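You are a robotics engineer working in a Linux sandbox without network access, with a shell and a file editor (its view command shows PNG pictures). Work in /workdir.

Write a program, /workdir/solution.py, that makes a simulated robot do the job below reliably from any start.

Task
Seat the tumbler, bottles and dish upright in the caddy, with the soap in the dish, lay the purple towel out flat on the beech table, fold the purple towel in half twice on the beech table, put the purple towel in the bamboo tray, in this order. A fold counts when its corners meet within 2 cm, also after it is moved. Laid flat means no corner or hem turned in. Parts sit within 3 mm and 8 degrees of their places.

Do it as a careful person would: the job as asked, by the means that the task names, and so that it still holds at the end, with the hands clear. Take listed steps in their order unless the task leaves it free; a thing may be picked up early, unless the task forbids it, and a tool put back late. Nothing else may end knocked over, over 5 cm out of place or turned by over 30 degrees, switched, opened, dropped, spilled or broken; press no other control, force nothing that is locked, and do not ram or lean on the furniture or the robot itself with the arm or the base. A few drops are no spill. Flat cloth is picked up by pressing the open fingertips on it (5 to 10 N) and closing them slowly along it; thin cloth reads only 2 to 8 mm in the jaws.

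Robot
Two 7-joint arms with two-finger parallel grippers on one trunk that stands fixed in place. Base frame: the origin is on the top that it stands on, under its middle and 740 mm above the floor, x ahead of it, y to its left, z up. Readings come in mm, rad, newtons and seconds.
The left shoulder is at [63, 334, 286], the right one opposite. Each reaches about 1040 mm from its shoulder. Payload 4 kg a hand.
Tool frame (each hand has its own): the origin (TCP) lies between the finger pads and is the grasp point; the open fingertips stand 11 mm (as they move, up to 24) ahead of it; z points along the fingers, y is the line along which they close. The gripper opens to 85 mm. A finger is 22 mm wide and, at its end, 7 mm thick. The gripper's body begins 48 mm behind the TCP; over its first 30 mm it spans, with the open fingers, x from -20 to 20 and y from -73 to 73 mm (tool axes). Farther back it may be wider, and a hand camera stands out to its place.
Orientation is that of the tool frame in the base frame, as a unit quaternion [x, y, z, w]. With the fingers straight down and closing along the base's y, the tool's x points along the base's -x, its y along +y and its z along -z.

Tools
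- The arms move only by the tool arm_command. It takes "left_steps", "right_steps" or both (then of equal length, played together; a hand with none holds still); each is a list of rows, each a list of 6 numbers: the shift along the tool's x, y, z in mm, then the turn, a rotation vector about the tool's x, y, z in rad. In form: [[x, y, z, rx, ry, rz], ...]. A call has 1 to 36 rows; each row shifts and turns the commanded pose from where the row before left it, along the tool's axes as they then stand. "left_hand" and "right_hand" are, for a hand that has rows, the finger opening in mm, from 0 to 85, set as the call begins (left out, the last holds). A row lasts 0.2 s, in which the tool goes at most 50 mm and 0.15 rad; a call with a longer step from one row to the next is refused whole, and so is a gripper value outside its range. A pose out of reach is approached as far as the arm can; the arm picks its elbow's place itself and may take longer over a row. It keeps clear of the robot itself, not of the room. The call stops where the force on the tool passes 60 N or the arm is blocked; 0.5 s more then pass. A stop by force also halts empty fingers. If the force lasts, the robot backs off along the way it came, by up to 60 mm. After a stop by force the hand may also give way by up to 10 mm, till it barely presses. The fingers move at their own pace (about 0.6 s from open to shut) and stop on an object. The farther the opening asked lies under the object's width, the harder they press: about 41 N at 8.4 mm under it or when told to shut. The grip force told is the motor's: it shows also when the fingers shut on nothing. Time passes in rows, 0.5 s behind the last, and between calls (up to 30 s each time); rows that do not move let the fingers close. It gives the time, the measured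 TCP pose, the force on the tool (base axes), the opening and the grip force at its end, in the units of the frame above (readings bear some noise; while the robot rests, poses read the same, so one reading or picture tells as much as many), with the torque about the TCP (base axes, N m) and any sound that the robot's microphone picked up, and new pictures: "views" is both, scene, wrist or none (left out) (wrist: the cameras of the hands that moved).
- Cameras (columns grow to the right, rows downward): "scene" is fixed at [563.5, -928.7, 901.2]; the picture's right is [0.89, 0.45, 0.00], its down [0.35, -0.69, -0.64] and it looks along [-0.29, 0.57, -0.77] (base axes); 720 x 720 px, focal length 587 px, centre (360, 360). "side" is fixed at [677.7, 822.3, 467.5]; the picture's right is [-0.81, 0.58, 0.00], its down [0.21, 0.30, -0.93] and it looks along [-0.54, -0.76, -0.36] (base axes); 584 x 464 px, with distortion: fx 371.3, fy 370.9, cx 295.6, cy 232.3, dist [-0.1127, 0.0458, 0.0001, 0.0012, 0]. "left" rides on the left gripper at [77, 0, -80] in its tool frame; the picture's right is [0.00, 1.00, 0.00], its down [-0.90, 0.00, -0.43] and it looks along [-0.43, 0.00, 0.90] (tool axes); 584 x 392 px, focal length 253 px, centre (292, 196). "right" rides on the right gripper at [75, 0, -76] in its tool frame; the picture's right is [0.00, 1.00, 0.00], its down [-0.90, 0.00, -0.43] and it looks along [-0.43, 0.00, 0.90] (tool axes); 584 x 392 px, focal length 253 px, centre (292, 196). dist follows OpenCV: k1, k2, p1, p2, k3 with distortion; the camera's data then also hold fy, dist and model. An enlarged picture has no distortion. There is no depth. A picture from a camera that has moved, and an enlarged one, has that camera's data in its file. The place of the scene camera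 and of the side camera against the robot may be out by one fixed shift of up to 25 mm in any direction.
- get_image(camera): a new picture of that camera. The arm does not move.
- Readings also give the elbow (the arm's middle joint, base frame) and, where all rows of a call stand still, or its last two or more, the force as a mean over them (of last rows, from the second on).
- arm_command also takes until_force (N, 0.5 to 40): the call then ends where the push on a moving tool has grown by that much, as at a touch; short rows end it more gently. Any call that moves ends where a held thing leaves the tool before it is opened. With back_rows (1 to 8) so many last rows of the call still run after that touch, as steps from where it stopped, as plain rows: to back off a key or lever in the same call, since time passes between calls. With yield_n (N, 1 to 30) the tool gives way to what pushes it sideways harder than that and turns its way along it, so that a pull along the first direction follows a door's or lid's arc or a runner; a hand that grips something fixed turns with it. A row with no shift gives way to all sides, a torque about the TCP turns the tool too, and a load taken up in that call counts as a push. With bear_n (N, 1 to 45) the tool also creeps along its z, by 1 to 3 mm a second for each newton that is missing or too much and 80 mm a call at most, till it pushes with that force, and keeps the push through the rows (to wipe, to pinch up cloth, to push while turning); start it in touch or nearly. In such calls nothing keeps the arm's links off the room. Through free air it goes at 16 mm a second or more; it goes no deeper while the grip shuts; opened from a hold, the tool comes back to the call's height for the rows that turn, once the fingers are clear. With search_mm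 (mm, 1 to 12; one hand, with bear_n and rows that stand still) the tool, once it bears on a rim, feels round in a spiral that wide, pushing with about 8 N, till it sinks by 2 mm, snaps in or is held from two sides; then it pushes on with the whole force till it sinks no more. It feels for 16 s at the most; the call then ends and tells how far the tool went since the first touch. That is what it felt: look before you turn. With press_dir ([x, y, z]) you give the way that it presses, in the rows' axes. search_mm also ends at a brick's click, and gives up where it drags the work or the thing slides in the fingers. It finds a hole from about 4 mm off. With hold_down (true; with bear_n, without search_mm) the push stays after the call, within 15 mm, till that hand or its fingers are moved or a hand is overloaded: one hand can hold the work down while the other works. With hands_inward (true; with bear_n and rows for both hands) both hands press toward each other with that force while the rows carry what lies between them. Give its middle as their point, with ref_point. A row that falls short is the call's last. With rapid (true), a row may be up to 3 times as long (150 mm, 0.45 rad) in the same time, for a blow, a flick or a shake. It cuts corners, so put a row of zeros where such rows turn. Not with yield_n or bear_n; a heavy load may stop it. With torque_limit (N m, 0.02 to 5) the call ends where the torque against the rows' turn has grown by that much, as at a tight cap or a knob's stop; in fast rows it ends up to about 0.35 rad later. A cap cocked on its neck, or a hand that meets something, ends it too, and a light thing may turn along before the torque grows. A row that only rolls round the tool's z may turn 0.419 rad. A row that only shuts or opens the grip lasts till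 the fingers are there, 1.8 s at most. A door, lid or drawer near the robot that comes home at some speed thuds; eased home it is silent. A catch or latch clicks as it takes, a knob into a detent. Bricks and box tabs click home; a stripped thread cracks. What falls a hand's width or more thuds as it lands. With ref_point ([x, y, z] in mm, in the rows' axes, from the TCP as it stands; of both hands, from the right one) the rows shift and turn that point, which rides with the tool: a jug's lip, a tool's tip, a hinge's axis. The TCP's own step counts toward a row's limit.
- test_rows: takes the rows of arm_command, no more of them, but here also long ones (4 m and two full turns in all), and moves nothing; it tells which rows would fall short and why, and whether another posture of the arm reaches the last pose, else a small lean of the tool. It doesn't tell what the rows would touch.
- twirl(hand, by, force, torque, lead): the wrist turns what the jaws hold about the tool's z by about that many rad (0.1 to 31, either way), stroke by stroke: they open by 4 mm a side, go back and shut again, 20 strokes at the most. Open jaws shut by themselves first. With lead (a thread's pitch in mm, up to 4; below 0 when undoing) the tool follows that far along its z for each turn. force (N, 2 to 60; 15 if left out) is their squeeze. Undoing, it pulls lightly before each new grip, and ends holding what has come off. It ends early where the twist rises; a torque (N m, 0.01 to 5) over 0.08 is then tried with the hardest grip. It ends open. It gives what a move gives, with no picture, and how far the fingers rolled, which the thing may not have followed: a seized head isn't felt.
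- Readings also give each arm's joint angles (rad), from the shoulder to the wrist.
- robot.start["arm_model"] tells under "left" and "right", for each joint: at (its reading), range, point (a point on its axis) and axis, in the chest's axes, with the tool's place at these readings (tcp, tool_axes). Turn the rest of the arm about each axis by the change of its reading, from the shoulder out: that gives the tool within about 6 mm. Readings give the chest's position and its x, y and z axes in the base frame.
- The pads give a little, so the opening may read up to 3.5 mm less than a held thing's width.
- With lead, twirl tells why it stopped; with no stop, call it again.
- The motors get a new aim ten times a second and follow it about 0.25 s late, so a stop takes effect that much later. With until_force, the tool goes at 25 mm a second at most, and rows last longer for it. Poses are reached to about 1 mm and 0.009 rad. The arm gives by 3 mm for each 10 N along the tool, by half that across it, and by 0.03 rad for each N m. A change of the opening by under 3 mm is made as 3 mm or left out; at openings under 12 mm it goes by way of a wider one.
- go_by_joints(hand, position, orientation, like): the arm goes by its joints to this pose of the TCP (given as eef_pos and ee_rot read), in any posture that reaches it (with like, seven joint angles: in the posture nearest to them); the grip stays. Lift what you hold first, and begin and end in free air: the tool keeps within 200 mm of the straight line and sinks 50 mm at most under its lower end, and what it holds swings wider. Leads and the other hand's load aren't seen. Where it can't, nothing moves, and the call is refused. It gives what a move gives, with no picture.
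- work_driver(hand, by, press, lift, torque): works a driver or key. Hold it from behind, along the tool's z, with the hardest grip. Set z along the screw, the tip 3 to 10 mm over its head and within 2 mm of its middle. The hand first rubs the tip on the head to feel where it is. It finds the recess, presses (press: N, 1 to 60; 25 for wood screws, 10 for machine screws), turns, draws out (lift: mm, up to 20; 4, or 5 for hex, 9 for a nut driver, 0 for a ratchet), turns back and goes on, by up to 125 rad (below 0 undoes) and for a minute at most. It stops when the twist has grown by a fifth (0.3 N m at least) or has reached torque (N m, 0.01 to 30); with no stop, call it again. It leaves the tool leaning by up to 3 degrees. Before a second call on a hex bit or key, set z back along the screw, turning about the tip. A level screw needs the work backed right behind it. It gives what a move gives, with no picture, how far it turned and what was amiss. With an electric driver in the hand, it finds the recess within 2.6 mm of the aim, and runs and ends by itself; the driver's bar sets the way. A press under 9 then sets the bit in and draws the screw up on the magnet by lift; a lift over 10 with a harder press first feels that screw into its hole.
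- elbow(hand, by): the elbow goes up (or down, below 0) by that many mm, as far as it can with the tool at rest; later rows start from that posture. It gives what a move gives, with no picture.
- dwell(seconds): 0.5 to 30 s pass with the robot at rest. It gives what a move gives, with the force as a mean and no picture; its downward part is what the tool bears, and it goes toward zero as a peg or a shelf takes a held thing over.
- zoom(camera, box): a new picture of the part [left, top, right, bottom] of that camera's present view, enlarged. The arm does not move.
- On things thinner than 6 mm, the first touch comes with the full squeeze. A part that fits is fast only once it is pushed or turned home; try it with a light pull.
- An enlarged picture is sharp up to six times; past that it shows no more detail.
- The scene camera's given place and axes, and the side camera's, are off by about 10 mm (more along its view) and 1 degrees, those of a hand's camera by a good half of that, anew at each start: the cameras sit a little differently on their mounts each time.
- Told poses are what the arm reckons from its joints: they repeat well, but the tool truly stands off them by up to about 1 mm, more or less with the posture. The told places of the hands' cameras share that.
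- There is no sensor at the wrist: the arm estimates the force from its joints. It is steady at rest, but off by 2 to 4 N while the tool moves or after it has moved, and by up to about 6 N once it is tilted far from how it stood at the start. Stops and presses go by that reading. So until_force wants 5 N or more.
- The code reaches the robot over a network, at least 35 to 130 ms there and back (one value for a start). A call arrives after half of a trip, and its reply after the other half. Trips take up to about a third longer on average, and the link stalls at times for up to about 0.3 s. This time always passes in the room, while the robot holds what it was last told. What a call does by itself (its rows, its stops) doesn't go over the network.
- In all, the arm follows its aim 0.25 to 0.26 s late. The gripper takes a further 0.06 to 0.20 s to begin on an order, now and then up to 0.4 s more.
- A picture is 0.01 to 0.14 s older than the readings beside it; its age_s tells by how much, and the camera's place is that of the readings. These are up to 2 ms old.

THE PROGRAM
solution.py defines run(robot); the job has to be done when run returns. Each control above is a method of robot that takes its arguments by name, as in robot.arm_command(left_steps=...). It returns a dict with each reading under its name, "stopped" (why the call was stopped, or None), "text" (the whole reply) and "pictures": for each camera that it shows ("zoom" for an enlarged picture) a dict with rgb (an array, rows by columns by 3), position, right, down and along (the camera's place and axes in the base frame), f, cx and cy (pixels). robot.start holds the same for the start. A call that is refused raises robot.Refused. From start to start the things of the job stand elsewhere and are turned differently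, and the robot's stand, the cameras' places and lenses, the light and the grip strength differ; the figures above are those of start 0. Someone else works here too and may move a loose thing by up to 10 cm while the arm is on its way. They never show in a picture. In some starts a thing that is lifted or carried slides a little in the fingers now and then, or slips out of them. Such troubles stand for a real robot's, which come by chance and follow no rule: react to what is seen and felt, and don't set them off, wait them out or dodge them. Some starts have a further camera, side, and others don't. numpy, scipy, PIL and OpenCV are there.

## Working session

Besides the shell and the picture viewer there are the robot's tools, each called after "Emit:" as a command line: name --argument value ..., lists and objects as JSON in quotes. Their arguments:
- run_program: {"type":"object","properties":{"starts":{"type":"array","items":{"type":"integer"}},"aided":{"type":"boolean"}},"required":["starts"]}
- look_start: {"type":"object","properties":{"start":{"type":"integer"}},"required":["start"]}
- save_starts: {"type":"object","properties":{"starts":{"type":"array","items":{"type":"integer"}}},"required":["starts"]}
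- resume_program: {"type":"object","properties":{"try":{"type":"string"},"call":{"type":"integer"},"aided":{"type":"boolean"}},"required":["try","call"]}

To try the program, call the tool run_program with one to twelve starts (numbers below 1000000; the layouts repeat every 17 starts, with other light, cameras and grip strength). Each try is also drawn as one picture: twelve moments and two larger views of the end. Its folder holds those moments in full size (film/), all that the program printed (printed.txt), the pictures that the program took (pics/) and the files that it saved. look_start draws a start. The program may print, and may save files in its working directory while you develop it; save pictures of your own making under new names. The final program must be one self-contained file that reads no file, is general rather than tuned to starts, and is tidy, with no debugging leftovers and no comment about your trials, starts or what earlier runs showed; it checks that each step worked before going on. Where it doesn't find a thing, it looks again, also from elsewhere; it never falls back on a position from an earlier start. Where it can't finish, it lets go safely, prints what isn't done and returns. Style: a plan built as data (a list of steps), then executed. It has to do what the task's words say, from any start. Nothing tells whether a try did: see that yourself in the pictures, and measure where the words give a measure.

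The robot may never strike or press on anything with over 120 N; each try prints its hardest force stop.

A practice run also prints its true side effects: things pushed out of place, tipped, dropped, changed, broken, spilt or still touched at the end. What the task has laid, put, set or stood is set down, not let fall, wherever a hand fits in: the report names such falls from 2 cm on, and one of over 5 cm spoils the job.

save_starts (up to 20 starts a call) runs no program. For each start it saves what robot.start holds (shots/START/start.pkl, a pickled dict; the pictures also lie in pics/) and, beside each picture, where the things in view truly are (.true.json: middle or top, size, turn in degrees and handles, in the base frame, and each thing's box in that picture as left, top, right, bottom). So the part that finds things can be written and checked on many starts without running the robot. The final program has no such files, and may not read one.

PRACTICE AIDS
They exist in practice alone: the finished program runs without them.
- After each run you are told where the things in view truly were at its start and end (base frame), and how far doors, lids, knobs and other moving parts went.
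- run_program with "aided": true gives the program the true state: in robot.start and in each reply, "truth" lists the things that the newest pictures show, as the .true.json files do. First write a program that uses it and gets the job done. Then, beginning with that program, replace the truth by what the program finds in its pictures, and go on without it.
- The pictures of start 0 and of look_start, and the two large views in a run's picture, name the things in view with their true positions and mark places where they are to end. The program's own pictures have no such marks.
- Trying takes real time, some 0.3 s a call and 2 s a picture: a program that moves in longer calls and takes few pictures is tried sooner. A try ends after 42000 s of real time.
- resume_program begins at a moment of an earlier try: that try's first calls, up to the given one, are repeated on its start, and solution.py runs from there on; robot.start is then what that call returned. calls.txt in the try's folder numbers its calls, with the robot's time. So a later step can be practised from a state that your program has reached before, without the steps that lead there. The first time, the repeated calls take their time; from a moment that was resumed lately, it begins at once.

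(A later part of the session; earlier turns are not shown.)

```bash
cd /workdir; wc -l dev/p*.py dev/dbg.py dev/x25.py; ls runs | tail -12
```

```text
   472 dev/p1_core.py
   488 dev/p2_caddy.py
   234 dev/p2a_see.py
   784 dev/p3_towel.py
    65 dev/p4_plan.py
    12 dev/pi.py
    18 dev/pi2.py
    15 dev/plan.py
    34 dev/dbg.py
    83 dev/x25.py
  2205 total
023_start26
023_start27
023_start28
024_start23
025_start23
026_start23
027_start18
027_start40
027_start41
027_start42
027_start43
027_start44
```

```bash
cd /workdir; cat dev/p1_core.py
```

```text
"""Fills the bathroom caddy, then spreads the towel, folds it twice and puts it in the tray.

Lengths are in mm and angles in degrees, in the robot's base frame.
"""
from collections import Counter, namedtuple
from contextlib import suppress
from copy import copy
from functools import partial
from itertools import combinations, product

import cv2
import numpy as np
from scipy import ndimage
from scipy.optimize import least_squares
from scipy.spatial.transform import Rotation

LEFT, RIGHT = 'left', 'right'
HANDS = (LEFT, RIGHT)
OTHER = {LEFT: RIGHT, RIGHT: LEFT}
SIDE = {LEFT: 1, RIGHT: -1}
SHOULDER = {LEFT: np.array([60., 330., 286.]), RIGHT: np.array([60., -330., 286.])}
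UPPER_ARM, FOREARM, WRIST_TO_TCP = 420.8, 314.3, 309.5
WIDE_OPEN = 85
TABLE_FRONT = 570.
TOOL_DOWN = np.diag([-1., 1., -1.])
UP = np.array([0., 0., 1.])
CUBE = np.array(list(product((-1., 1.), repeat=3)))


class Trouble(Exception):
    """A step did not work as it should."""


class Slip(Trouble):
    """What a hand held has left it."""


# ---------------------------------------------------------------- geometry

def wrap(angle):
    return (angle + 180) % 360 - 180


def direction(angle):
    return np.array([np.cos(np.radians(angle)), np.sin(np.radians(angle))])


def bearing(vector):
    return np.degrees(np.arctan2(vector[1], vector[0]))


def length(vector):
    return np.linalg.norm(vector, axis=-1)


def unit(vector):
    return vector / np.maximum(length(vector), 1e-9)[..., None]


def across(vector):
    """The plane vector turned a quarter turn to the left."""
    return np.stack([-vector[..., 1], vector[..., 0]], axis=-1)


def cross(a, b):
    return a[..., 0] * b[..., 1] - a[..., 1] * b[..., 0]


def turn(vector):
    return Rotation.from_rotvec(vector, degrees=True).as_matrix()


def tool_axes(yaw, lean=(0., 0.)):
    return turn([lean[1], -lean[0], 0]) @ turn([0, 0, yaw]) @ TOOL_DOWN


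class Pose(namedtuple('Pose', 'position yaw lean', defaults=[(0., 0.)])):
    """A tool pose. The hand camera looks the way of `yaw`; the fingers point down,
    tipped toward the plane vector `lean` by that vector's length in degrees."""

    @property
    def axes(self):
        return tool_axes(self.yaw, self.lean)


def offset(pose, shift):
    return pose._replace(position=pose.position + shift)


def pose_of(position, axes):
    lean = np.degrees(np.arccos(np.clip(-axes[2, 2], -1, 1))) * direction(bearing(axes[:, 2]))
    upright = turn([lean[1], -lean[0], 0]).T @ axes
    return Pose(np.array(position, float), bearing(-upright[:, 0]), lean)


def finger_reach(opening):
    """How far the fingertips stand ahead of the TCP."""
    return np.sqrt(3266 - (opening / 2 - 5.5) ** 2) - 32.9


def heading(hand, position):
    return bearing(np.asarray(position[:2]) - SHOULDER[hand][:2])


def wrist_twist(hand, position, yaw):
    """About the last joint's angle; the joint cannot pass half a turn."""
    return wrap(yaw - heading(hand, position) - 180)


def between(hand, first, last, count):
    """Evenly spaced poses from one to another, with the wrist turning the way that it can."""
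    ends = [[*p.position, heading(hand, p.position) + 180 + wrist_twist(hand, p.position, p.yaw), *p.lean] for p in (first, last)]
    return [Pose(q[:3], q[3], q[4:]) for q in np.linspace(*ends, count)]


def easier_yaw(hand, position, yaw):
    """Of the two yaws with the same closing line, the one that twists the wrist less."""
    return min((yaw, yaw + 180), key=lambda y: abs(wrist_twist(hand, position, y)))


def elbow_and_wrist(hand, position, axes):
    """Where these joints are with the elbow up."""
    wrist = position - WRIST_TO_TCP * axes[:, 2] - SHOULDER[hand]
    span = np.clip(length(wrist), 110, 734)
    slope = (np.arctan2(length(wrist[:2]), wrist[2])
             - np.arccos((UPPER_ARM ** 2 + span ** 2 - FOREARM ** 2) / (2 * UPPER_ARM * span)))
    return SHOULDER[hand] + UPPER_ARM * np.r_[np.sin(slope) * unit(wrist[:2]), np.cos(slope)], SHOULDER[hand] + wrist


def last_joint(hand, pose):
    """The last joint's angle, also for a leaning tool."""
    elbow, wrist = elbow_and_wrist(hand, pose.position, pose.axes)
    return bearing((wrist - elbow) @ pose.axes)


def reach_margin(hand, position, axes):
    """Positive where the arm takes this pose with ease and its elbow stays over the table."""
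    elbow, wrist = elbow_and_wrist(hand, position, axes)
    span, radius = length(wrist - SHOULDER[hand]), length((wrist - SHOULDER[hand])[:2])
    bend = np.degrees(np.arccos(np.clip(unit(wrist - elbow) @ axes[:, 2], -1, 1)))
    return min(span - 265, 705 - span, 3 * (110 - bend), elbow[0] + 80, radius - 70)


def balls(start, end, radius):
    """A rod as a row of balls (x, y, z, radius)."""
    count = int(length(np.subtract(end, start)) / radius) + 2
    return np.column_stack([np.linspace(start, end, count), np.full(count, float(radius))])


def gap(these, those):
    return np.min(length(these[:, None, :3] - those[:, :3]) - these[:, None, 3] - those[:, 3])


HAND_BODY = np.vstack([
    balls((0, 0, -310), (0, 0, -115), 46),      # wrist
    balls((0, -50, -70), (0, 50, -70), 22),     # knuckles
    balls((-45, 0, -85), (-45, 0, -115), 20),   # cable box
    balls((45, 0, -110), (80, 0, -88), 19),     # camera
    balls((62, -32, -152), (62, 32, -152), 24)])
HAND_SHAPE = np.vstack([HAND_BODY, balls((0, 0, -50), (0, 0, 10), 16)])
TRUNK_SHAPE = np.vstack([
    balls((0, 0, 0), (0, 0, 900), 18), balls((0, 0, 0), (0, 0, 30), 46), balls((-90, 0, 108), (45, 0, 108), 26),
    *[balls(shoulder * (1, 1, 0), shoulder, 52) for shoulder in SHOULDER.values()]])


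def hand_shape(position, axes):
    return np.column_stack([position + HAND_SHAPE[:, :3] @ axes.T, HAND_SHAPE[:, 3]])


def arm_shape(hand, position, axes):
    elbow, wrist = elbow_and_wrist(hand, position, axes)
    return np.vstack([balls(SHOULDER[hand], elbow, 50), balls(elbow, wrist, 46), hand_shape(position, axes)])


def arms_gap(poses):
    return gap(*(arm_shape(hand, poses[hand].position, poses[hand].axes) for hand in HANDS))


# ---------------------------------------------------------------- the arms

class Arms:
    """Motion and readings."""

    def __init__(self, robot):
        self.robot = robot
        self.state = dict(robot.start)
        self.lenses = {hand: self._lens(hand) for hand in HANDS}
        self.table_colour = {hand: np.zeros(3) for hand in HANDS}
        self.obstacles = TRUNK_SHAPE

    def call(self, name, **arguments):
        try:
            reply = getattr(self.robot, name)(**arguments)
        except self.robot.Refused as refusal:
            raise Trouble(f'{name} was refused: {refusal}') from refusal
        self.state.update(reply)
        return reply

    def position(self, hand):
        return np.array(self.state[f'{hand}_eef_pos'], float)

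    def axes(self, hand):
        return Rotation.from_quat(self.state[f'{hand}_ee_rot']).as_matrix()

    def pose(self, hand):
        return pose_of(self.position(hand), self.axes(hand))

    def poses(self):
        return {hand: self.pose(hand) for hand in HANDS}

    def opening(self, hand):
        return self.state[f'{hand}_opening']

    def force(self, hand):
        return np.array(self.state[f'{hand}_contact_force'], float)

    def reachable(self, hand, point, yaw, along=None, lean=(0., 0.), ahead=0.):
        """The pose with the point so far ahead of the TCP, and the least further lean (along a line) that it needs."""
        lines = [direction(heading(hand, point)), direction(0)] if along is None else [along]
        for tip, line in product(sorted(range(-45, 76, 3), key=abs), lines):
            axes = tool_axes(yaw, lean + tip * line)
            position = np.asarray(point, float) - ahead * axes[:, 2]
            if reach_margin(hand, position, axes) > 0 and gap(hand_shape(position, axes), self.obstacles) > 10:
                return Pose(position, yaw, lean + tip * line)
        raise Trouble(f'the {hand} hand cannot reach {np.round(point)}')

    def shifted(self, hand, shift):
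        pose = self.pose(hand)
        return self.reachable(hand, pose.position + shift, pose.yaw, lean=pose.lean)

    def at_height(self, hand, height):
        pose = self.pose(hand)
        return self.reachable(hand, (*pose.position[:2], height), pose.yaw)

    def in_the_open(self, hand, height):
        """The pose at this height over the hand, brought out from between the arms' bases and off the other hand."""
        x, _, z = self.position(hand)
        return self.shifted(hand, (max(250 - x, 0), 60 * SIDE[hand] * (arms_gap(self.poses()) < 80), height - z))

    def _waypoints(self, hand, poses):
        """The present pose and the given ones as vectors, each yaw wound into the wrist's range."""
        here = self.pose(hand)
        joint = -SIDE[hand] * np.degrees(self.state[f'{hand}_joint angles'][6])
        twists = [joint + wrap(wrist_twist(hand, here.position, here.yaw) - joint)]
        for previous, pose in zip([here] + poses, poses):
            twist = wrist_twist(hand, pose.position, pose.yaw)
            if abs(wrap(pose.yaw - previous.yaw)) < 1:
                twist = twists[-1] + wrap(twist - twists[-1])
            twists.append(twist)
        return np.array([[*pose.position, heading(hand, pose.position) + 180 + twist, *pose.lean]
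                         for pose, twist in zip([here] + poses, twists)])

    def _check_way(self, tracks):
        """Refuses a move that would bring a hand against an obstacle, or the arms against each other."""
        gaps = []
        for moment in zip(*tracks.values()):
            poses = self.poses() | dict(zip(tracks, moment))
            gaps.append([arms_gap(poses)] + [gap(hand_shape(p.position, p.axes), self.obstacles) for p in moment])
        if np.any(np.min(gaps, axis=0) < np.minimum(gaps[0], 0) - 2):
            raise Trouble('the way is not clear')

    def raise_elbow(self, hand):
        """Brings an elbow that has wandered back to where the clearance checks take it to be."""
        elbow, _ = elbow_and_wrist(hand, self.position(hand), self.axes(hand))
        if length(elbow - self.state[f'{hand}_elbow']) > 90:
            self.call('elbow', hand=hand, by=float(elbow[2] - self.state[f'{hand}_elbow'][2] + 10))

    def move(self, paths, step=45., swing=8., openings=None, rest=0, **options):
        """Takes each hand through its poses. Returns whether a touch that was asked for ended the move."""
        paths = {hand: path if isinstance(path, list) else [path] for hand, path in paths.items()}
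        points = {hand: self._waypoints(hand, path) for hand, path in paths.items()}
        legs = np.array([np.diff(p, axis=0) for p in points.values()])
        counts = np.ceil(np.maximum(length(legs[..., :3]) / step, 1.03 * length(legs[..., 3:]) / swing).max(axis=0))
        times = np.concatenate([[0]] + [i + np.arange(1, n + 1) / n for i, n in enumerate(np.maximum(counts, 1))])
        tracks, rows = {}, {}
        for hand, p in points.items():
            line = np.array([np.interp(times, np.arange(len(p)), column) for column in p.T]).T
            track = tracks[hand] = [Pose(q[:3], q[3], q[4:]) for q in line]
            rows[hand] = [[*(a.axes.T @ (b.position - a.position)), *Rotation.from_matrix(a.axes.T @ b.axes).as_rotvec()]
                          for a, b in zip(track, track[1:])] + [[0.] * 6] * rest
        self._check_way(tracks)
        options.update({f'{hand}_hand': float(np.clip(width, 0, WIDE_OPEN)) for hand, width in (openings or {}).items()})
        for first in range(0, len(times) - 1 + rest, 36):
            part = {f'{hand}_steps': np.array(r[first:first + 36]).tolist() for hand, r in rows.items()}
            stopped = self.call('arm_command', **part, **options)['stopped']
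            if stopped and 'left the tool' in stopped:
                raise Slip(stopped)
            if stopped and 'until_force' in options:
                return True
            if stopped:
                raise Trouble(stopped)
        for hand, p in points.items():
            if length(self.position(hand) - p[-1, :3]) > 20:
                raise Trouble(f'the {hand} hand fell short of {np.round(p[-1, :3])}')
            if p[-1, 2] > 200:
                self.raise_elbow(hand)
        return False

    def straighten(self, hand):
        """Brings an arm that hangs free back into its usual posture if its joints have wandered from that."""
        joints, here = np.array(self.state[f'{hand}_joint angles']), self.pose(hand)
        flipped = joints[5] < 0 or abs(joints[4]) > 2.2
        if flipped:
            here = Pose(np.r_[here.position[:2], max(here.position[2], 320.)], heading(hand, here.position) + 180)
            joints[4:] = 0., 1.5, 0.
        if flipped or abs(joints[2]) > 0.85:
            elbow, wrist = elbow_and_wrist(hand, here.position, here.axes)
            upper, fore = unit(elbow - SHOULDER[hand]), unit(wrist - elbow)
            facing = heading(hand, wrist)
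            joints[:4] = -SIDE[hand] * np.radians(facing), np.arcsin(upper[:2] @ direction(facing)), 0., np.arccos(upper @ fore)
            self.call('go_by_joints', hand=hand, position=here.position.tolist(),
                      orientation=Rotation.from_matrix(here.axes).as_quat().tolist(), like=joints.tolist())

    def grip(self, openings, rows=1, **options):
        for hand, width in openings.items():
            options.update({f'{hand}_hand': float(np.clip(width, 0, WIDE_OPEN)), f'{hand}_steps': [[0.] * 6] * rows})
        return self.call('arm_command', **options)

    def view(self, hand, points=None):
        """A picture from a hand's camera, enlarged to the given points if there are any."""
        if points is None:
            picture = self.call('get_image', camera=hand)['pictures'][hand]
        else:
            lens = self.lenses[hand]
            pixels = np.clip(lens.pixel((points - self.position(hand)) @ self.axes(hand)), 0, lens.size)
            half = lens.size / 2 * np.clip(np.max((np.ptp(pixels, axis=0) + 16) / lens.size), 0.2, 1)
            middle = np.clip((pixels.min(axis=0) + pixels.max(axis=0)) / 2, half, lens.size - half)
            box = np.round(np.r_[middle - half, middle + half]).astype(int).tolist()
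            picture = self.call('zoom', camera=hand, box=box)['pictures']['zoom']
        return View(picture, self.axes(hand), self.lenses[hand].fix, self.table_colour[hand])

    def _lens(self, hand):
        """The first view of a hand's camera, put into the tool's frame."""
        picture, axes = dict(self.state['pictures'][hand]), self.axes(hand)
        picture['position'] = picture['position'] - self.position(hand)
        picture.update({key: np.dot(picture[key], axes) for key in ('position', 'right', 'down', 'along')})
        return View(picture, np.eye(3), np.zeros(6))

    def calibrate(self, centres):
        """Turns each hand about its camera, and finds from the views how the camera sits on its mount."""
        views = {hand: [] for hand in centres}
        for hand in centres:
            self.straighten(hand)
        for spin, tip in ((-85, 0), (0, 20), (0, -20), (85, 0)):
            poses = {}
            for hand, centre in centres.items():
                yaw = heading(hand, centre) + 180 + SIDE[hand] * spin
                lean = tip * across(direction(yaw)) - 8 * direction(yaw)
                poses[hand] = Pose(centre - tool_axes(yaw, lean) @ self.lenses[hand].origin, yaw, lean)
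            self.move(poses, openings={hand: WIDE_OPEN for hand in centres}, rest=1)
            for hand in centres:
                views[hand].append(self.view(hand))
        for hand, centre in centres.items():
            self.lenses[hand].refit(align(views[hand], centre[:2]))
            self.table_colour[hand] = table_colour(views[hand], centre[:2])

    def is_calibrated(self):
        return all(0 < length(lens.fix[:3]) < 40 and length(lens.fix[3:]) < 4 for lens in self.lenses.values())

    def lift_clear(self):
        for hand in HANDS:
            with suppress(Trouble):
                self.move({hand: offset(self.pose(hand), max(0, 300 - self.position(hand)[2]) * UP)})


# ---------------------------------------------------------------- pictures

class View:
    """A picture with its camera; `fix` is the camera's shift and turn on its mount."""

    def __init__(self, picture, mount, fix, table=(0., 0., 0.)):
        self.table_colour, self._tinted = table, {}
        self.rgb = np.asarray(picture['rgb'])
        self.focal = float(picture['f'])
        self.centre = np.array([picture['cx'], picture['cy']], float) - 0.5
        self.size = np.array(self.rgb.shape[1::-1])
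        self.mount = mount
        self.hidden = np.zeros(self.rgb.shape[:2], np.uint8)
        self.told_origin = np.array(picture['position'], float)
        told = np.array([picture['right'], picture['down'], picture['along']], float).T
        self.told_axes = Rotation.from_matrix(told).as_matrix()
        self.refit(fix)

    def refit(self, fix):
        self.fix = fix
        self.origin = self.told_origin + self.mount @ fix[:3]
        self.axes = turn(self.mount @ fix[3:]) @ self.told_axes

    def pixel(self, points):
        local = (np.asarray(points) - self.origin) @ self.axes
        return self.centre + self.focal * local[..., :2] / np.maximum(local[..., 2:], 1.)

    def ray(self, pixels):
        flat = (np.asarray(pixels, float) - self.centre) / self.focal
        return unit(flat @ self.axes[:, :2].T + self.axes[:, 2])

    def on_plane(self, pixels, height):
        ray = self.ray(pixels)
        return self.origin + ray * ((height - self.origin[2]) / np.minimum(ray[..., 2], -0.05))[..., None]

    def logs(self, blur=0.8):
        """The logarithms of red, green and blue."""
        return np.moveaxis(np.log(cv2.GaussianBlur(self.rgb.astype(np.float32), (0, 0), blur) + 8), 2, 0)

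    def tinted(self, tint):
        """The weighted sum of the colours' logarithms, less that of the table."""
        if tuple(tint) not in self._tinted:
            self._tinted[tuple(tint)] = np.float32(np.tensordot(tint, self.logs(), 1) - np.dot(tint, self.table_colour))
        return self._tinted[tuple(tint)]

    def without(self, shapes):
        """This view, less what lies behind some convex shapes, each given by its points."""
        view = copy(self)
        view.hidden = self.hidden.copy()
        for points in shapes:
            cv2.fillConvexPoly(view.hidden, cv2.convexHull(np.int32(np.clip(self.pixel(points), -9999, 9999))), 1)
        return view

    def clear(self, pixels, margin=3):
        """Which pixels lie in the picture and are not hidden, as by the camera's own open fingers."""
        column, row = np.moveaxis(np.clip(pixels, 0, self.size - 1).astype(int), -1, 0)
        inside = np.all((pixels >= margin) & (pixels < self.size - margin), axis=-1) & (self.hidden[row, column] == 0)
        in_tool = self.ray(pixels) @ self.mount
        ahead, aside = -in_tool[..., 0] / in_tool[..., 2], np.abs(in_tool[..., 1] / in_tool[..., 2])
        return inside & (ahead < np.where(aside < 0.36, 1.25, 0.66))


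def sample(image, pixels):
    pixels = np.asarray(pixels)
    return ndimage.map_coordinates(image, [pixels[..., 1], pixels[..., 0]], order=1, mode='nearest')


def lifted(points, height):
    """Plane points as points in space at the given height."""
    points = np.asarray(points, float)
    return np.concatenate([points, np.full(points.shape[:-1] + (1,), float(height))], axis=-1)


def table_colour(views, middle):
    """The logarithms of red, green and blue on the table, which is most of what is bright round a spot."""
    spots = lifted(middle + np.stack(np.meshgrid(*[np.arange(-210, 211, 10)] * 2), axis=-1), 0)
    logs = np.hstack([[sample(log, pixels[view.clear(pixels)]) for log in view.logs()]
                      for view, pixels in ((view, view.pixel(spots)) for view in views)])
    return np.median(logs[:, logs[0] > np.median(logs[0])], axis=1)


def align(views, middle):
    """The camera's shift and turn on its mount that make views from one spot agree; the views take it on."""
    xs, ys = np.arange(middle[0] - 260, TABLE_FRONT + 20, 1.5), middle[1] + np.arange(-260, 260, 1.5)
    grid = lifted(np.stack(np.meshgrid(xs, ys), axis=-1), 8)
    greys = [view.logs(0.6).mean(axis=0) for view in views]
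    clear = [ndimage.binary_erosion(view.clear(view.pixel(grid)), iterations=12)[::3, ::3] for view in views]
    usual = np.array([5, 5, 5, 0.5, 0.5, 0.5])

    def mismatch(fix, blur):
        plans = []
        for view, grey in zip(views, greys):
            view.refit(fix * usual)
            plan = cv2.remap(grey, view.pixel(grid).astype(np.float32), None, cv2.INTER_CUBIC, None, cv2.BORDER_REPLICATE)
            plans.append((cv2.GaussianBlur(plan, (0, 0), blur) - cv2.GaussianBlur(plan, (0, 0), 2.5 * blur))[::3, ::3])
        return np.concatenate([40 * (plans[i] - plans[j])[clear[i] & clear[j]]
                               for i, j in combinations(range(len(views)), 2)] + [fix])

    fix = np.zeros(6)
    for blur in (6, 6, 6, 3, 3, 3, 1.5, 1.5, 1.2, 1.2):
        errors = mismatch(fix, blur)
        slopes = np.column_stack([(mismatch(fix + step, blur) - errors) / 0.1 for step in 0.1 * np.eye(6)])
        weights = 1 / np.sqrt(1 + errors ** 2)
        fix -= np.linalg.lstsq(slopes * weights[:, None], errors * weights, rcond=None)[0]
    for view in views:
        view.refit(fix * usual)
    return fix * usual
```

```bash
cd /workdir; cat dev/p2a_see.py
```

```text
# ---------------------------------------------------------------- seeing the caddy and its parts

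def loop(size, corner, height, at=(0., 0.)):
    """Points round a level rectangle with rounded corners."""
    ways = direction(np.arange(3.75, 360, 7.5)).T
    return lifted(np.sign(ways) * (np.divide(size, 2) - corner) + corner * ways + at, height)


def ring(diameter, height, at=(0., 0.)):
    return loop((diameter, diameter), diameter / 2, height, at)


# A convex piece of a thing. Its tint weighs the logarithms of red, green and blue against the table's and is at
# least `least` on the piece. A piece with a `ridge` is a bright rim that wide, and not a filled shape.
Piece = namedtuple('Piece', 'points tint least ridge', defaults=[0.])
# A kind of thing, with the origin in the middle of its foot.
Kind = namedtuple('Kind', 'name size corner pieces')

WHITENESS, BRIGHTNESS = (-0.25, 0, 1), (0.5, 0.5, 0)
SMALL_RINGS, BIG_RING, DISH_SEAT = [(-25.6, 16.), (10.4, -16.), (46.4, 16.)], (105.2, 0.), (-94.2, 0.)
PLATE, DISH_FLOOR = 12., 5.

CADDY = Kind('caddy', (290, 74, 32), 2, [
    Piece(ring(59.8, 30, BIG_RING), BRIGHTNESS, -0.7, 3.),
    *[Piece(ring(35.5, 32, at), BRIGHTNESS, -0.7, 3.) for at in SMALL_RINGS],
    Piece(loop((81.8, 59.9), 0.5, 22, DISH_SEAT), BRIGHTNESS, -0.7, 3.5)])
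TRAY = Kind('tray', (300, 200, 35), 2, [Piece(loop((294, 194), 3, 35), BRIGHTNESS, -0.7, 5.)])
TUMBLER = Kind('tumbler', (54, 54, 88), 27, [
    Piece(np.vstack([ring(51, 0), ring(54, 2), ring(54, 86.5)]), (-1, 0.6, 0.4), 0.2),
    Piece(ring(48, 87), (0, -0.6, -0.4), 0.3)])
BOTTLE = Kind('bottle', (30, 30, 82), 15, [
    Piece(np.vstack([ring(26, 0), ring(30, 2), ring(30, 61), ring(23, 66)]), (1.2, -0.5, -0.6), 0.25),
    Piece(np.vstack([ring(20, 66), ring(20, 82)]), WHITENESS, 0.05)])
DISH = Kind('dish', (76, 54, 18), 8, [
    Piece(np.vstack([loop((76, 54), 8, 17), loop((74, 52), 7, 18)]), WHITENESS, 0.15)])
SOAP = Kind('soap', (58, 38, 28), 4, [
    Piece(np.vstack([loop((58 - 2 * inset, 38 - 2 * inset), 4.1 - inset, z)
                     for inset, z in ((4, 0), (1.2, 1.2), (0, 4), (0, 24), (1.2, 26.8), (4, 28))]), (1, -1.7, 0.8), 0.14)])


class Thing(namedtuple('Thing', 'kind position axes sunk', defaults=[-1.])):
    """A thing of some kind where it is; up to the height `sunk` it is hidden in a seat."""

    def place(self, points):
        return self.position + np.asarray(points, float) @ self.axes.T

    @property
    def seated(self):
        return self.sunk > 0

    @property
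    def points(self):
        return self.place(np.vstack([piece.points for piece in self.kind.pieces]))

    @property
    def showing(self):
        points = np.vstack([piece.points for piece in self.kind.pieces])
        return self.place(np.maximum(points, (-np.inf, -np.inf, self.sunk)))

    @property
    def middle(self):
        return self.place((0, 0, self.kind.size[2] / 2))

    @property
    def tilt(self):
        return np.degrees(np.arccos(np.clip(self.axes[2, 2], -1, 1)))

    def moved(self, shift, rotation, pivot):
        return self._replace(position=pivot + shift + rotation @ (self.position - pivot), axes=rotation @ self.axes)

    def carried(self, before, after):
        """Where the thing is once what carries it, a tool's pose or another thing, has gone from one place to another."""
        return self.moved(after.position - before.position, after.axes @ before.axes.T, before.position)

    def same(self, other):
        return other.kind is self.kind and length(other.middle - self.middle) < 28

    def distance(self, points):
        """How far points lie from the upright prism that holds the thing."""
        local = np.abs((points - self.middle) @ self.axes) - np.divide(self.kind.size, 2)
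        aside = length(np.maximum(local[..., :2] + self.kind.corner, 0)) - self.kind.corner
        return np.hypot(np.maximum(aside, 0), np.maximum(local[..., 2], 0))


def contour(view, thing, piece, count=64):
    """Points of a piece, in the thing's frame, that lie on its outline in a view, and the outward normals there."""
    pixels = view.pixel(thing.place(piece.points))
    order = cv2.convexHull(pixels.astype(np.float32), returnPoints=False)[:, 0]
    order = np.r_[order, order[0]]
    sides = np.diff(pixels[order], axis=0)
    arc = np.r_[0, np.cumsum(length(sides))]
    spots = (np.arange(count) + 0.5) / count * arc[-1]
    points = np.column_stack([np.interp(spots, arc, column) for column in piece.points[order].T])
    return points, -across(unit(sides[np.searchsorted(arc, spots) - 1]))


def find_edges(view, thing, piece, reach):
    """Looks for a piece's outline within `reach` mm. Returns the points in view, their normals (over the error to be
    expected), the pixels where they show, and whether they do."""
    points, normals = contour(view, thing, piece)
    pixels = view.pixel(thing.place(points))
    shown = view.clear(pixels) & (points[:, 2] > thing.sunk)
    points, normals, pixels = points[shown], normals[shown], pixels[shown]
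    scale = view.focal / length(thing.place(piece.points.mean(axis=0)) - view.origin)
    offsets = np.linspace(-1, 1, 25) * reach * scale
    width = max(1.3, offsets[1] - offsets[0], piece.ridge * scale)
    image = view.tinted(piece.tint)

    def profile(shift):
        return sample(image, pixels[:, None] + (offsets + shift)[:, None] * normals[:, None])

    if piece.ridge:
        inside = np.mean([profile(shift * width) for shift in (-0.35, -0.12, 0.12, 0.35)], axis=0)
        outside = [profile(shift * width) for shift in (-1, 1)]
        contrast = np.where(inside > np.max(outside, axis=0) - 0.08, inside - np.mean(outside, axis=0), 0)
    else:
        inside = profile(-width)
        contrast = inside - profile(width)
    contrast = np.where(inside > piece.least, contrast, 0)
    best = np.argmax(contrast * np.exp(-np.linspace(-0.7, 0.7, 25) ** 2), axis=1)
    peak = contrast[np.arange(len(best)), best]
    near = np.abs(offsets - offsets[best, None]) < 1.5 * width
    weights = np.maximum(contrast - 0.6 * peak[:, None], 0) * near + 1e-9 * near
    found = pixels + (weights @ offsets / weights.sum(axis=1))[:, None] * normals
    return points, normals / (0.3 + 0.3 * scale), found, (peak > 0.1) & (best > 0) & (best < 24)


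def fit(thing, views, doubt=(10, 10, 10, 10, 10, 15), reaches=(8, 5, 3, 2), parts=()):
    """Moves a thing till its edges lie on those in the views. Returns it and the share of its edges that then do.

    `doubt` tells how far it may well be shifted and turned; six further doubts let the views' camera shift and turn
    on its mount as well. The `parts` may hide it, and those that are seated move with it.
    """
    fix, movers = views[0].fix, [thing] + [part for part in parts if part.seated]

    def changed(change):
        amounts = change * doubt
        for view in views if len(doubt) > 6 else ():
            view.refit(fix + amounts[6:])
        return [mover.moved(thing.axes @ amounts[:3], turn(thing.axes @ amounts[3:6]), thing.middle) for mover in movers]

    def misses(change):
        trials = changed(change)
        return np.concatenate([np.sum((view.pixel(trials[index].place(points)) - found) * normals, axis=1)
                               for view, index, (points, normals, found, _) in edges])

    change, steps = np.zeros(len(doubt)), np.eye(len(doubt))
    for reach in reaches:
        trials = changed(change)
        screens = [part.showing for part in trials[1:] + [part for part in parts if not part.seated]]
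        edges = [(view, index, find_edges(view if index else view.without(screens), trial, piece, reach))
                 for view in views for index, trial in enumerate(trials) for piece in trial.kind.pieces]
        valid = np.concatenate([edge[3] for *_, edge in edges])
        if valid.sum() < 20:
            return changed(0 * change)[0], 0.
        trust = np.concatenate([np.where(edge[3], 0.05 if index else 0.15, 0) for _, index, edge in edges])
        for spread in (reach, reach / 2, reach / 2):
            errors = misses(change)
            slopes = np.column_stack([(misses(change + 0.01 * step) - errors) / 0.01 for step in steps])
            weighted = slopes.T * (trust / (1 + (errors / spread) ** 2) ** 2)
            change -= np.linalg.solve(weighted @ slopes + steps, weighted @ errors + change)
    return changed(change)[0], np.mean(valid & (np.abs(misses(change)) < 2))


def colours(view):
    """Which pixels have the colour of each kind of part."""
    red, green, blue = (view.tinted(tint) for tint in np.eye(3))
    teal = green - red > 0.5
    pink = (red + blue - 2 * green > 0.17) & (red > -0.32) & (np.abs(blue - red - 0.13) < 0.21)
    white = (blue > 0.08) & (blue - red > 0.2) & ~teal
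    orange = 2.3 * red - green - blue > 0.6
    filled = {name: ndimage.binary_fill_holes(ndimage.binary_closing(mask, iterations=2))
              for name, mask in ((TUMBLER.name, teal), (DISH.name, white), (BOTTLE.name, white | orange))}
    return filled | {SOAP.name: ndimage.binary_closing(pink, iterations=2)}


TABLE_GRID = np.stack(np.meshgrid(np.arange(-100., 600, 2), np.arange(-850., 500, 2)), axis=-1)


def patches(views, masks, height, least):
    """The middles and long ways of the patches at a height that fall within the mask in each view that shows them."""
    pixels = [view.pixel(lifted(TABLE_GRID, height)) for view in views]
    shown = np.array([view.clear(p) for view, p in zip(views, pixels)])
    within = np.array([cv2.remap(mask.astype(np.uint8), p.astype(np.float32), None, cv2.INTER_NEAREST) > 0
                       for mask, p in zip(masks, pixels)])
    labels, _ = ndimage.label((shown.sum(axis=0) > 1) & np.all(within | ~shown, axis=0))
    for label in np.flatnonzero(4 * np.bincount(labels.ravel())[1:] > least) + 1:
        points = TABLE_GRID[labels == label]
        middle, sizes, angle = cv2.minAreaRect(points.astype(np.float32))
        if max(sizes) < 130:
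            yield np.array(middle), angle + 90 * (sizes[1] > sizes[0])


# How the parts may rest: the kind, its turn about y, the height of the face that shows from above, its least area.
RESTS = [(TUMBLER, 0, 94, 900), (TUMBLER, 90, 35, 2000), (TUMBLER, -90, 35, 2000),
         (BOTTLE, 0, 89, 80), (BOTTLE, 90, 20, 1000), (BOTTLE, -90, 20, 1000), (DISH, 0, 24, 2200), (SOAP, 0, 33, 1000)]


def find_parts(views, rises):
    """The parts that the views show resting at these heights, each as it fits them best."""
    masks, found = [colours(view) for view in views], []
    for (kind, pitch, height, least), rise in product(RESTS, rises):
        for middle, yaw in patches(views, [mask[kind.name] for mask in masks], height + rise, least):
            axes = turn((0, 0, yaw)) @ turn((0, pitch, 0))
            centre = np.r_[middle, rise + (kind.size[1] / 2 + 2 if pitch else height - kind.size[2] / 2)]
            found.append(fit(Thing(kind, centre - kind.size[2] / 2 * axes[:, 2], axes), views, reaches=(12, 8, 5, 3)))
    parts = []
    for part, share in sorted(found, key=lambda pair: -pair[1]):
        if DEBUG: DEBUG(part, share)
        if share > 0.45 and abs(part.tilt - 45) > 20 and not any(p.kind is part.kind and length(p.middle - part.middle) < 0.9 * part.kind.size[1] for p in parts):
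            parts.append(part)
    return parts


def find_rims(kind, views, parts=()):
    """The caddy or tray as it fits the views best, and how well: its bright rims are sought in a plan of the views."""
    plans = []
    views = [view.without(part.showing for part in parts) for view in views]
    for view in views:
        pixels = view.pixel(lifted(TABLE_GRID, kind.size[2] + 3))
        plan = cv2.remap(view.tinted(BRIGHTNESS), pixels.astype(np.float32), None, cv2.INTER_LINEAR)
        ridges = cv2.GaussianBlur(plan, (0, 0), 0.7) - cv2.GaussianBlur(plan, (0, 0), 2.2)
        plans.append(np.clip(ridges, -0.06, 0.06) * view.clear(pixels, 10))
    plan, guesses = np.mean(plans, axis=0).astype(np.float32), []
    for yaw in range(0, 360, 2):
        rims = np.zeros((181, 181), np.float32)
        for piece in kind.pieces[:4]:
            cv2.polylines(rims, [np.int32(8 * (piece.points @ turn((0, 0, yaw)).T + 180)[:, :2])], True, 1, shift=4)
        _, score, _, (column, row) = cv2.minMaxLoc(cv2.filter2D(plan, -1, rims / rims.sum()))
        guesses.append((score, yaw, *TABLE_GRID[row, column]))
    return max((fit(Thing(kind, np.array([x, y, 3.]), turn((0, 0, yaw))), views, (8, 8, 4, 4, 2, 4))
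                for _, yaw, x, y in sorted(guesses)[-3:]), key=lambda pair: pair[1])
DEBUG = None
```

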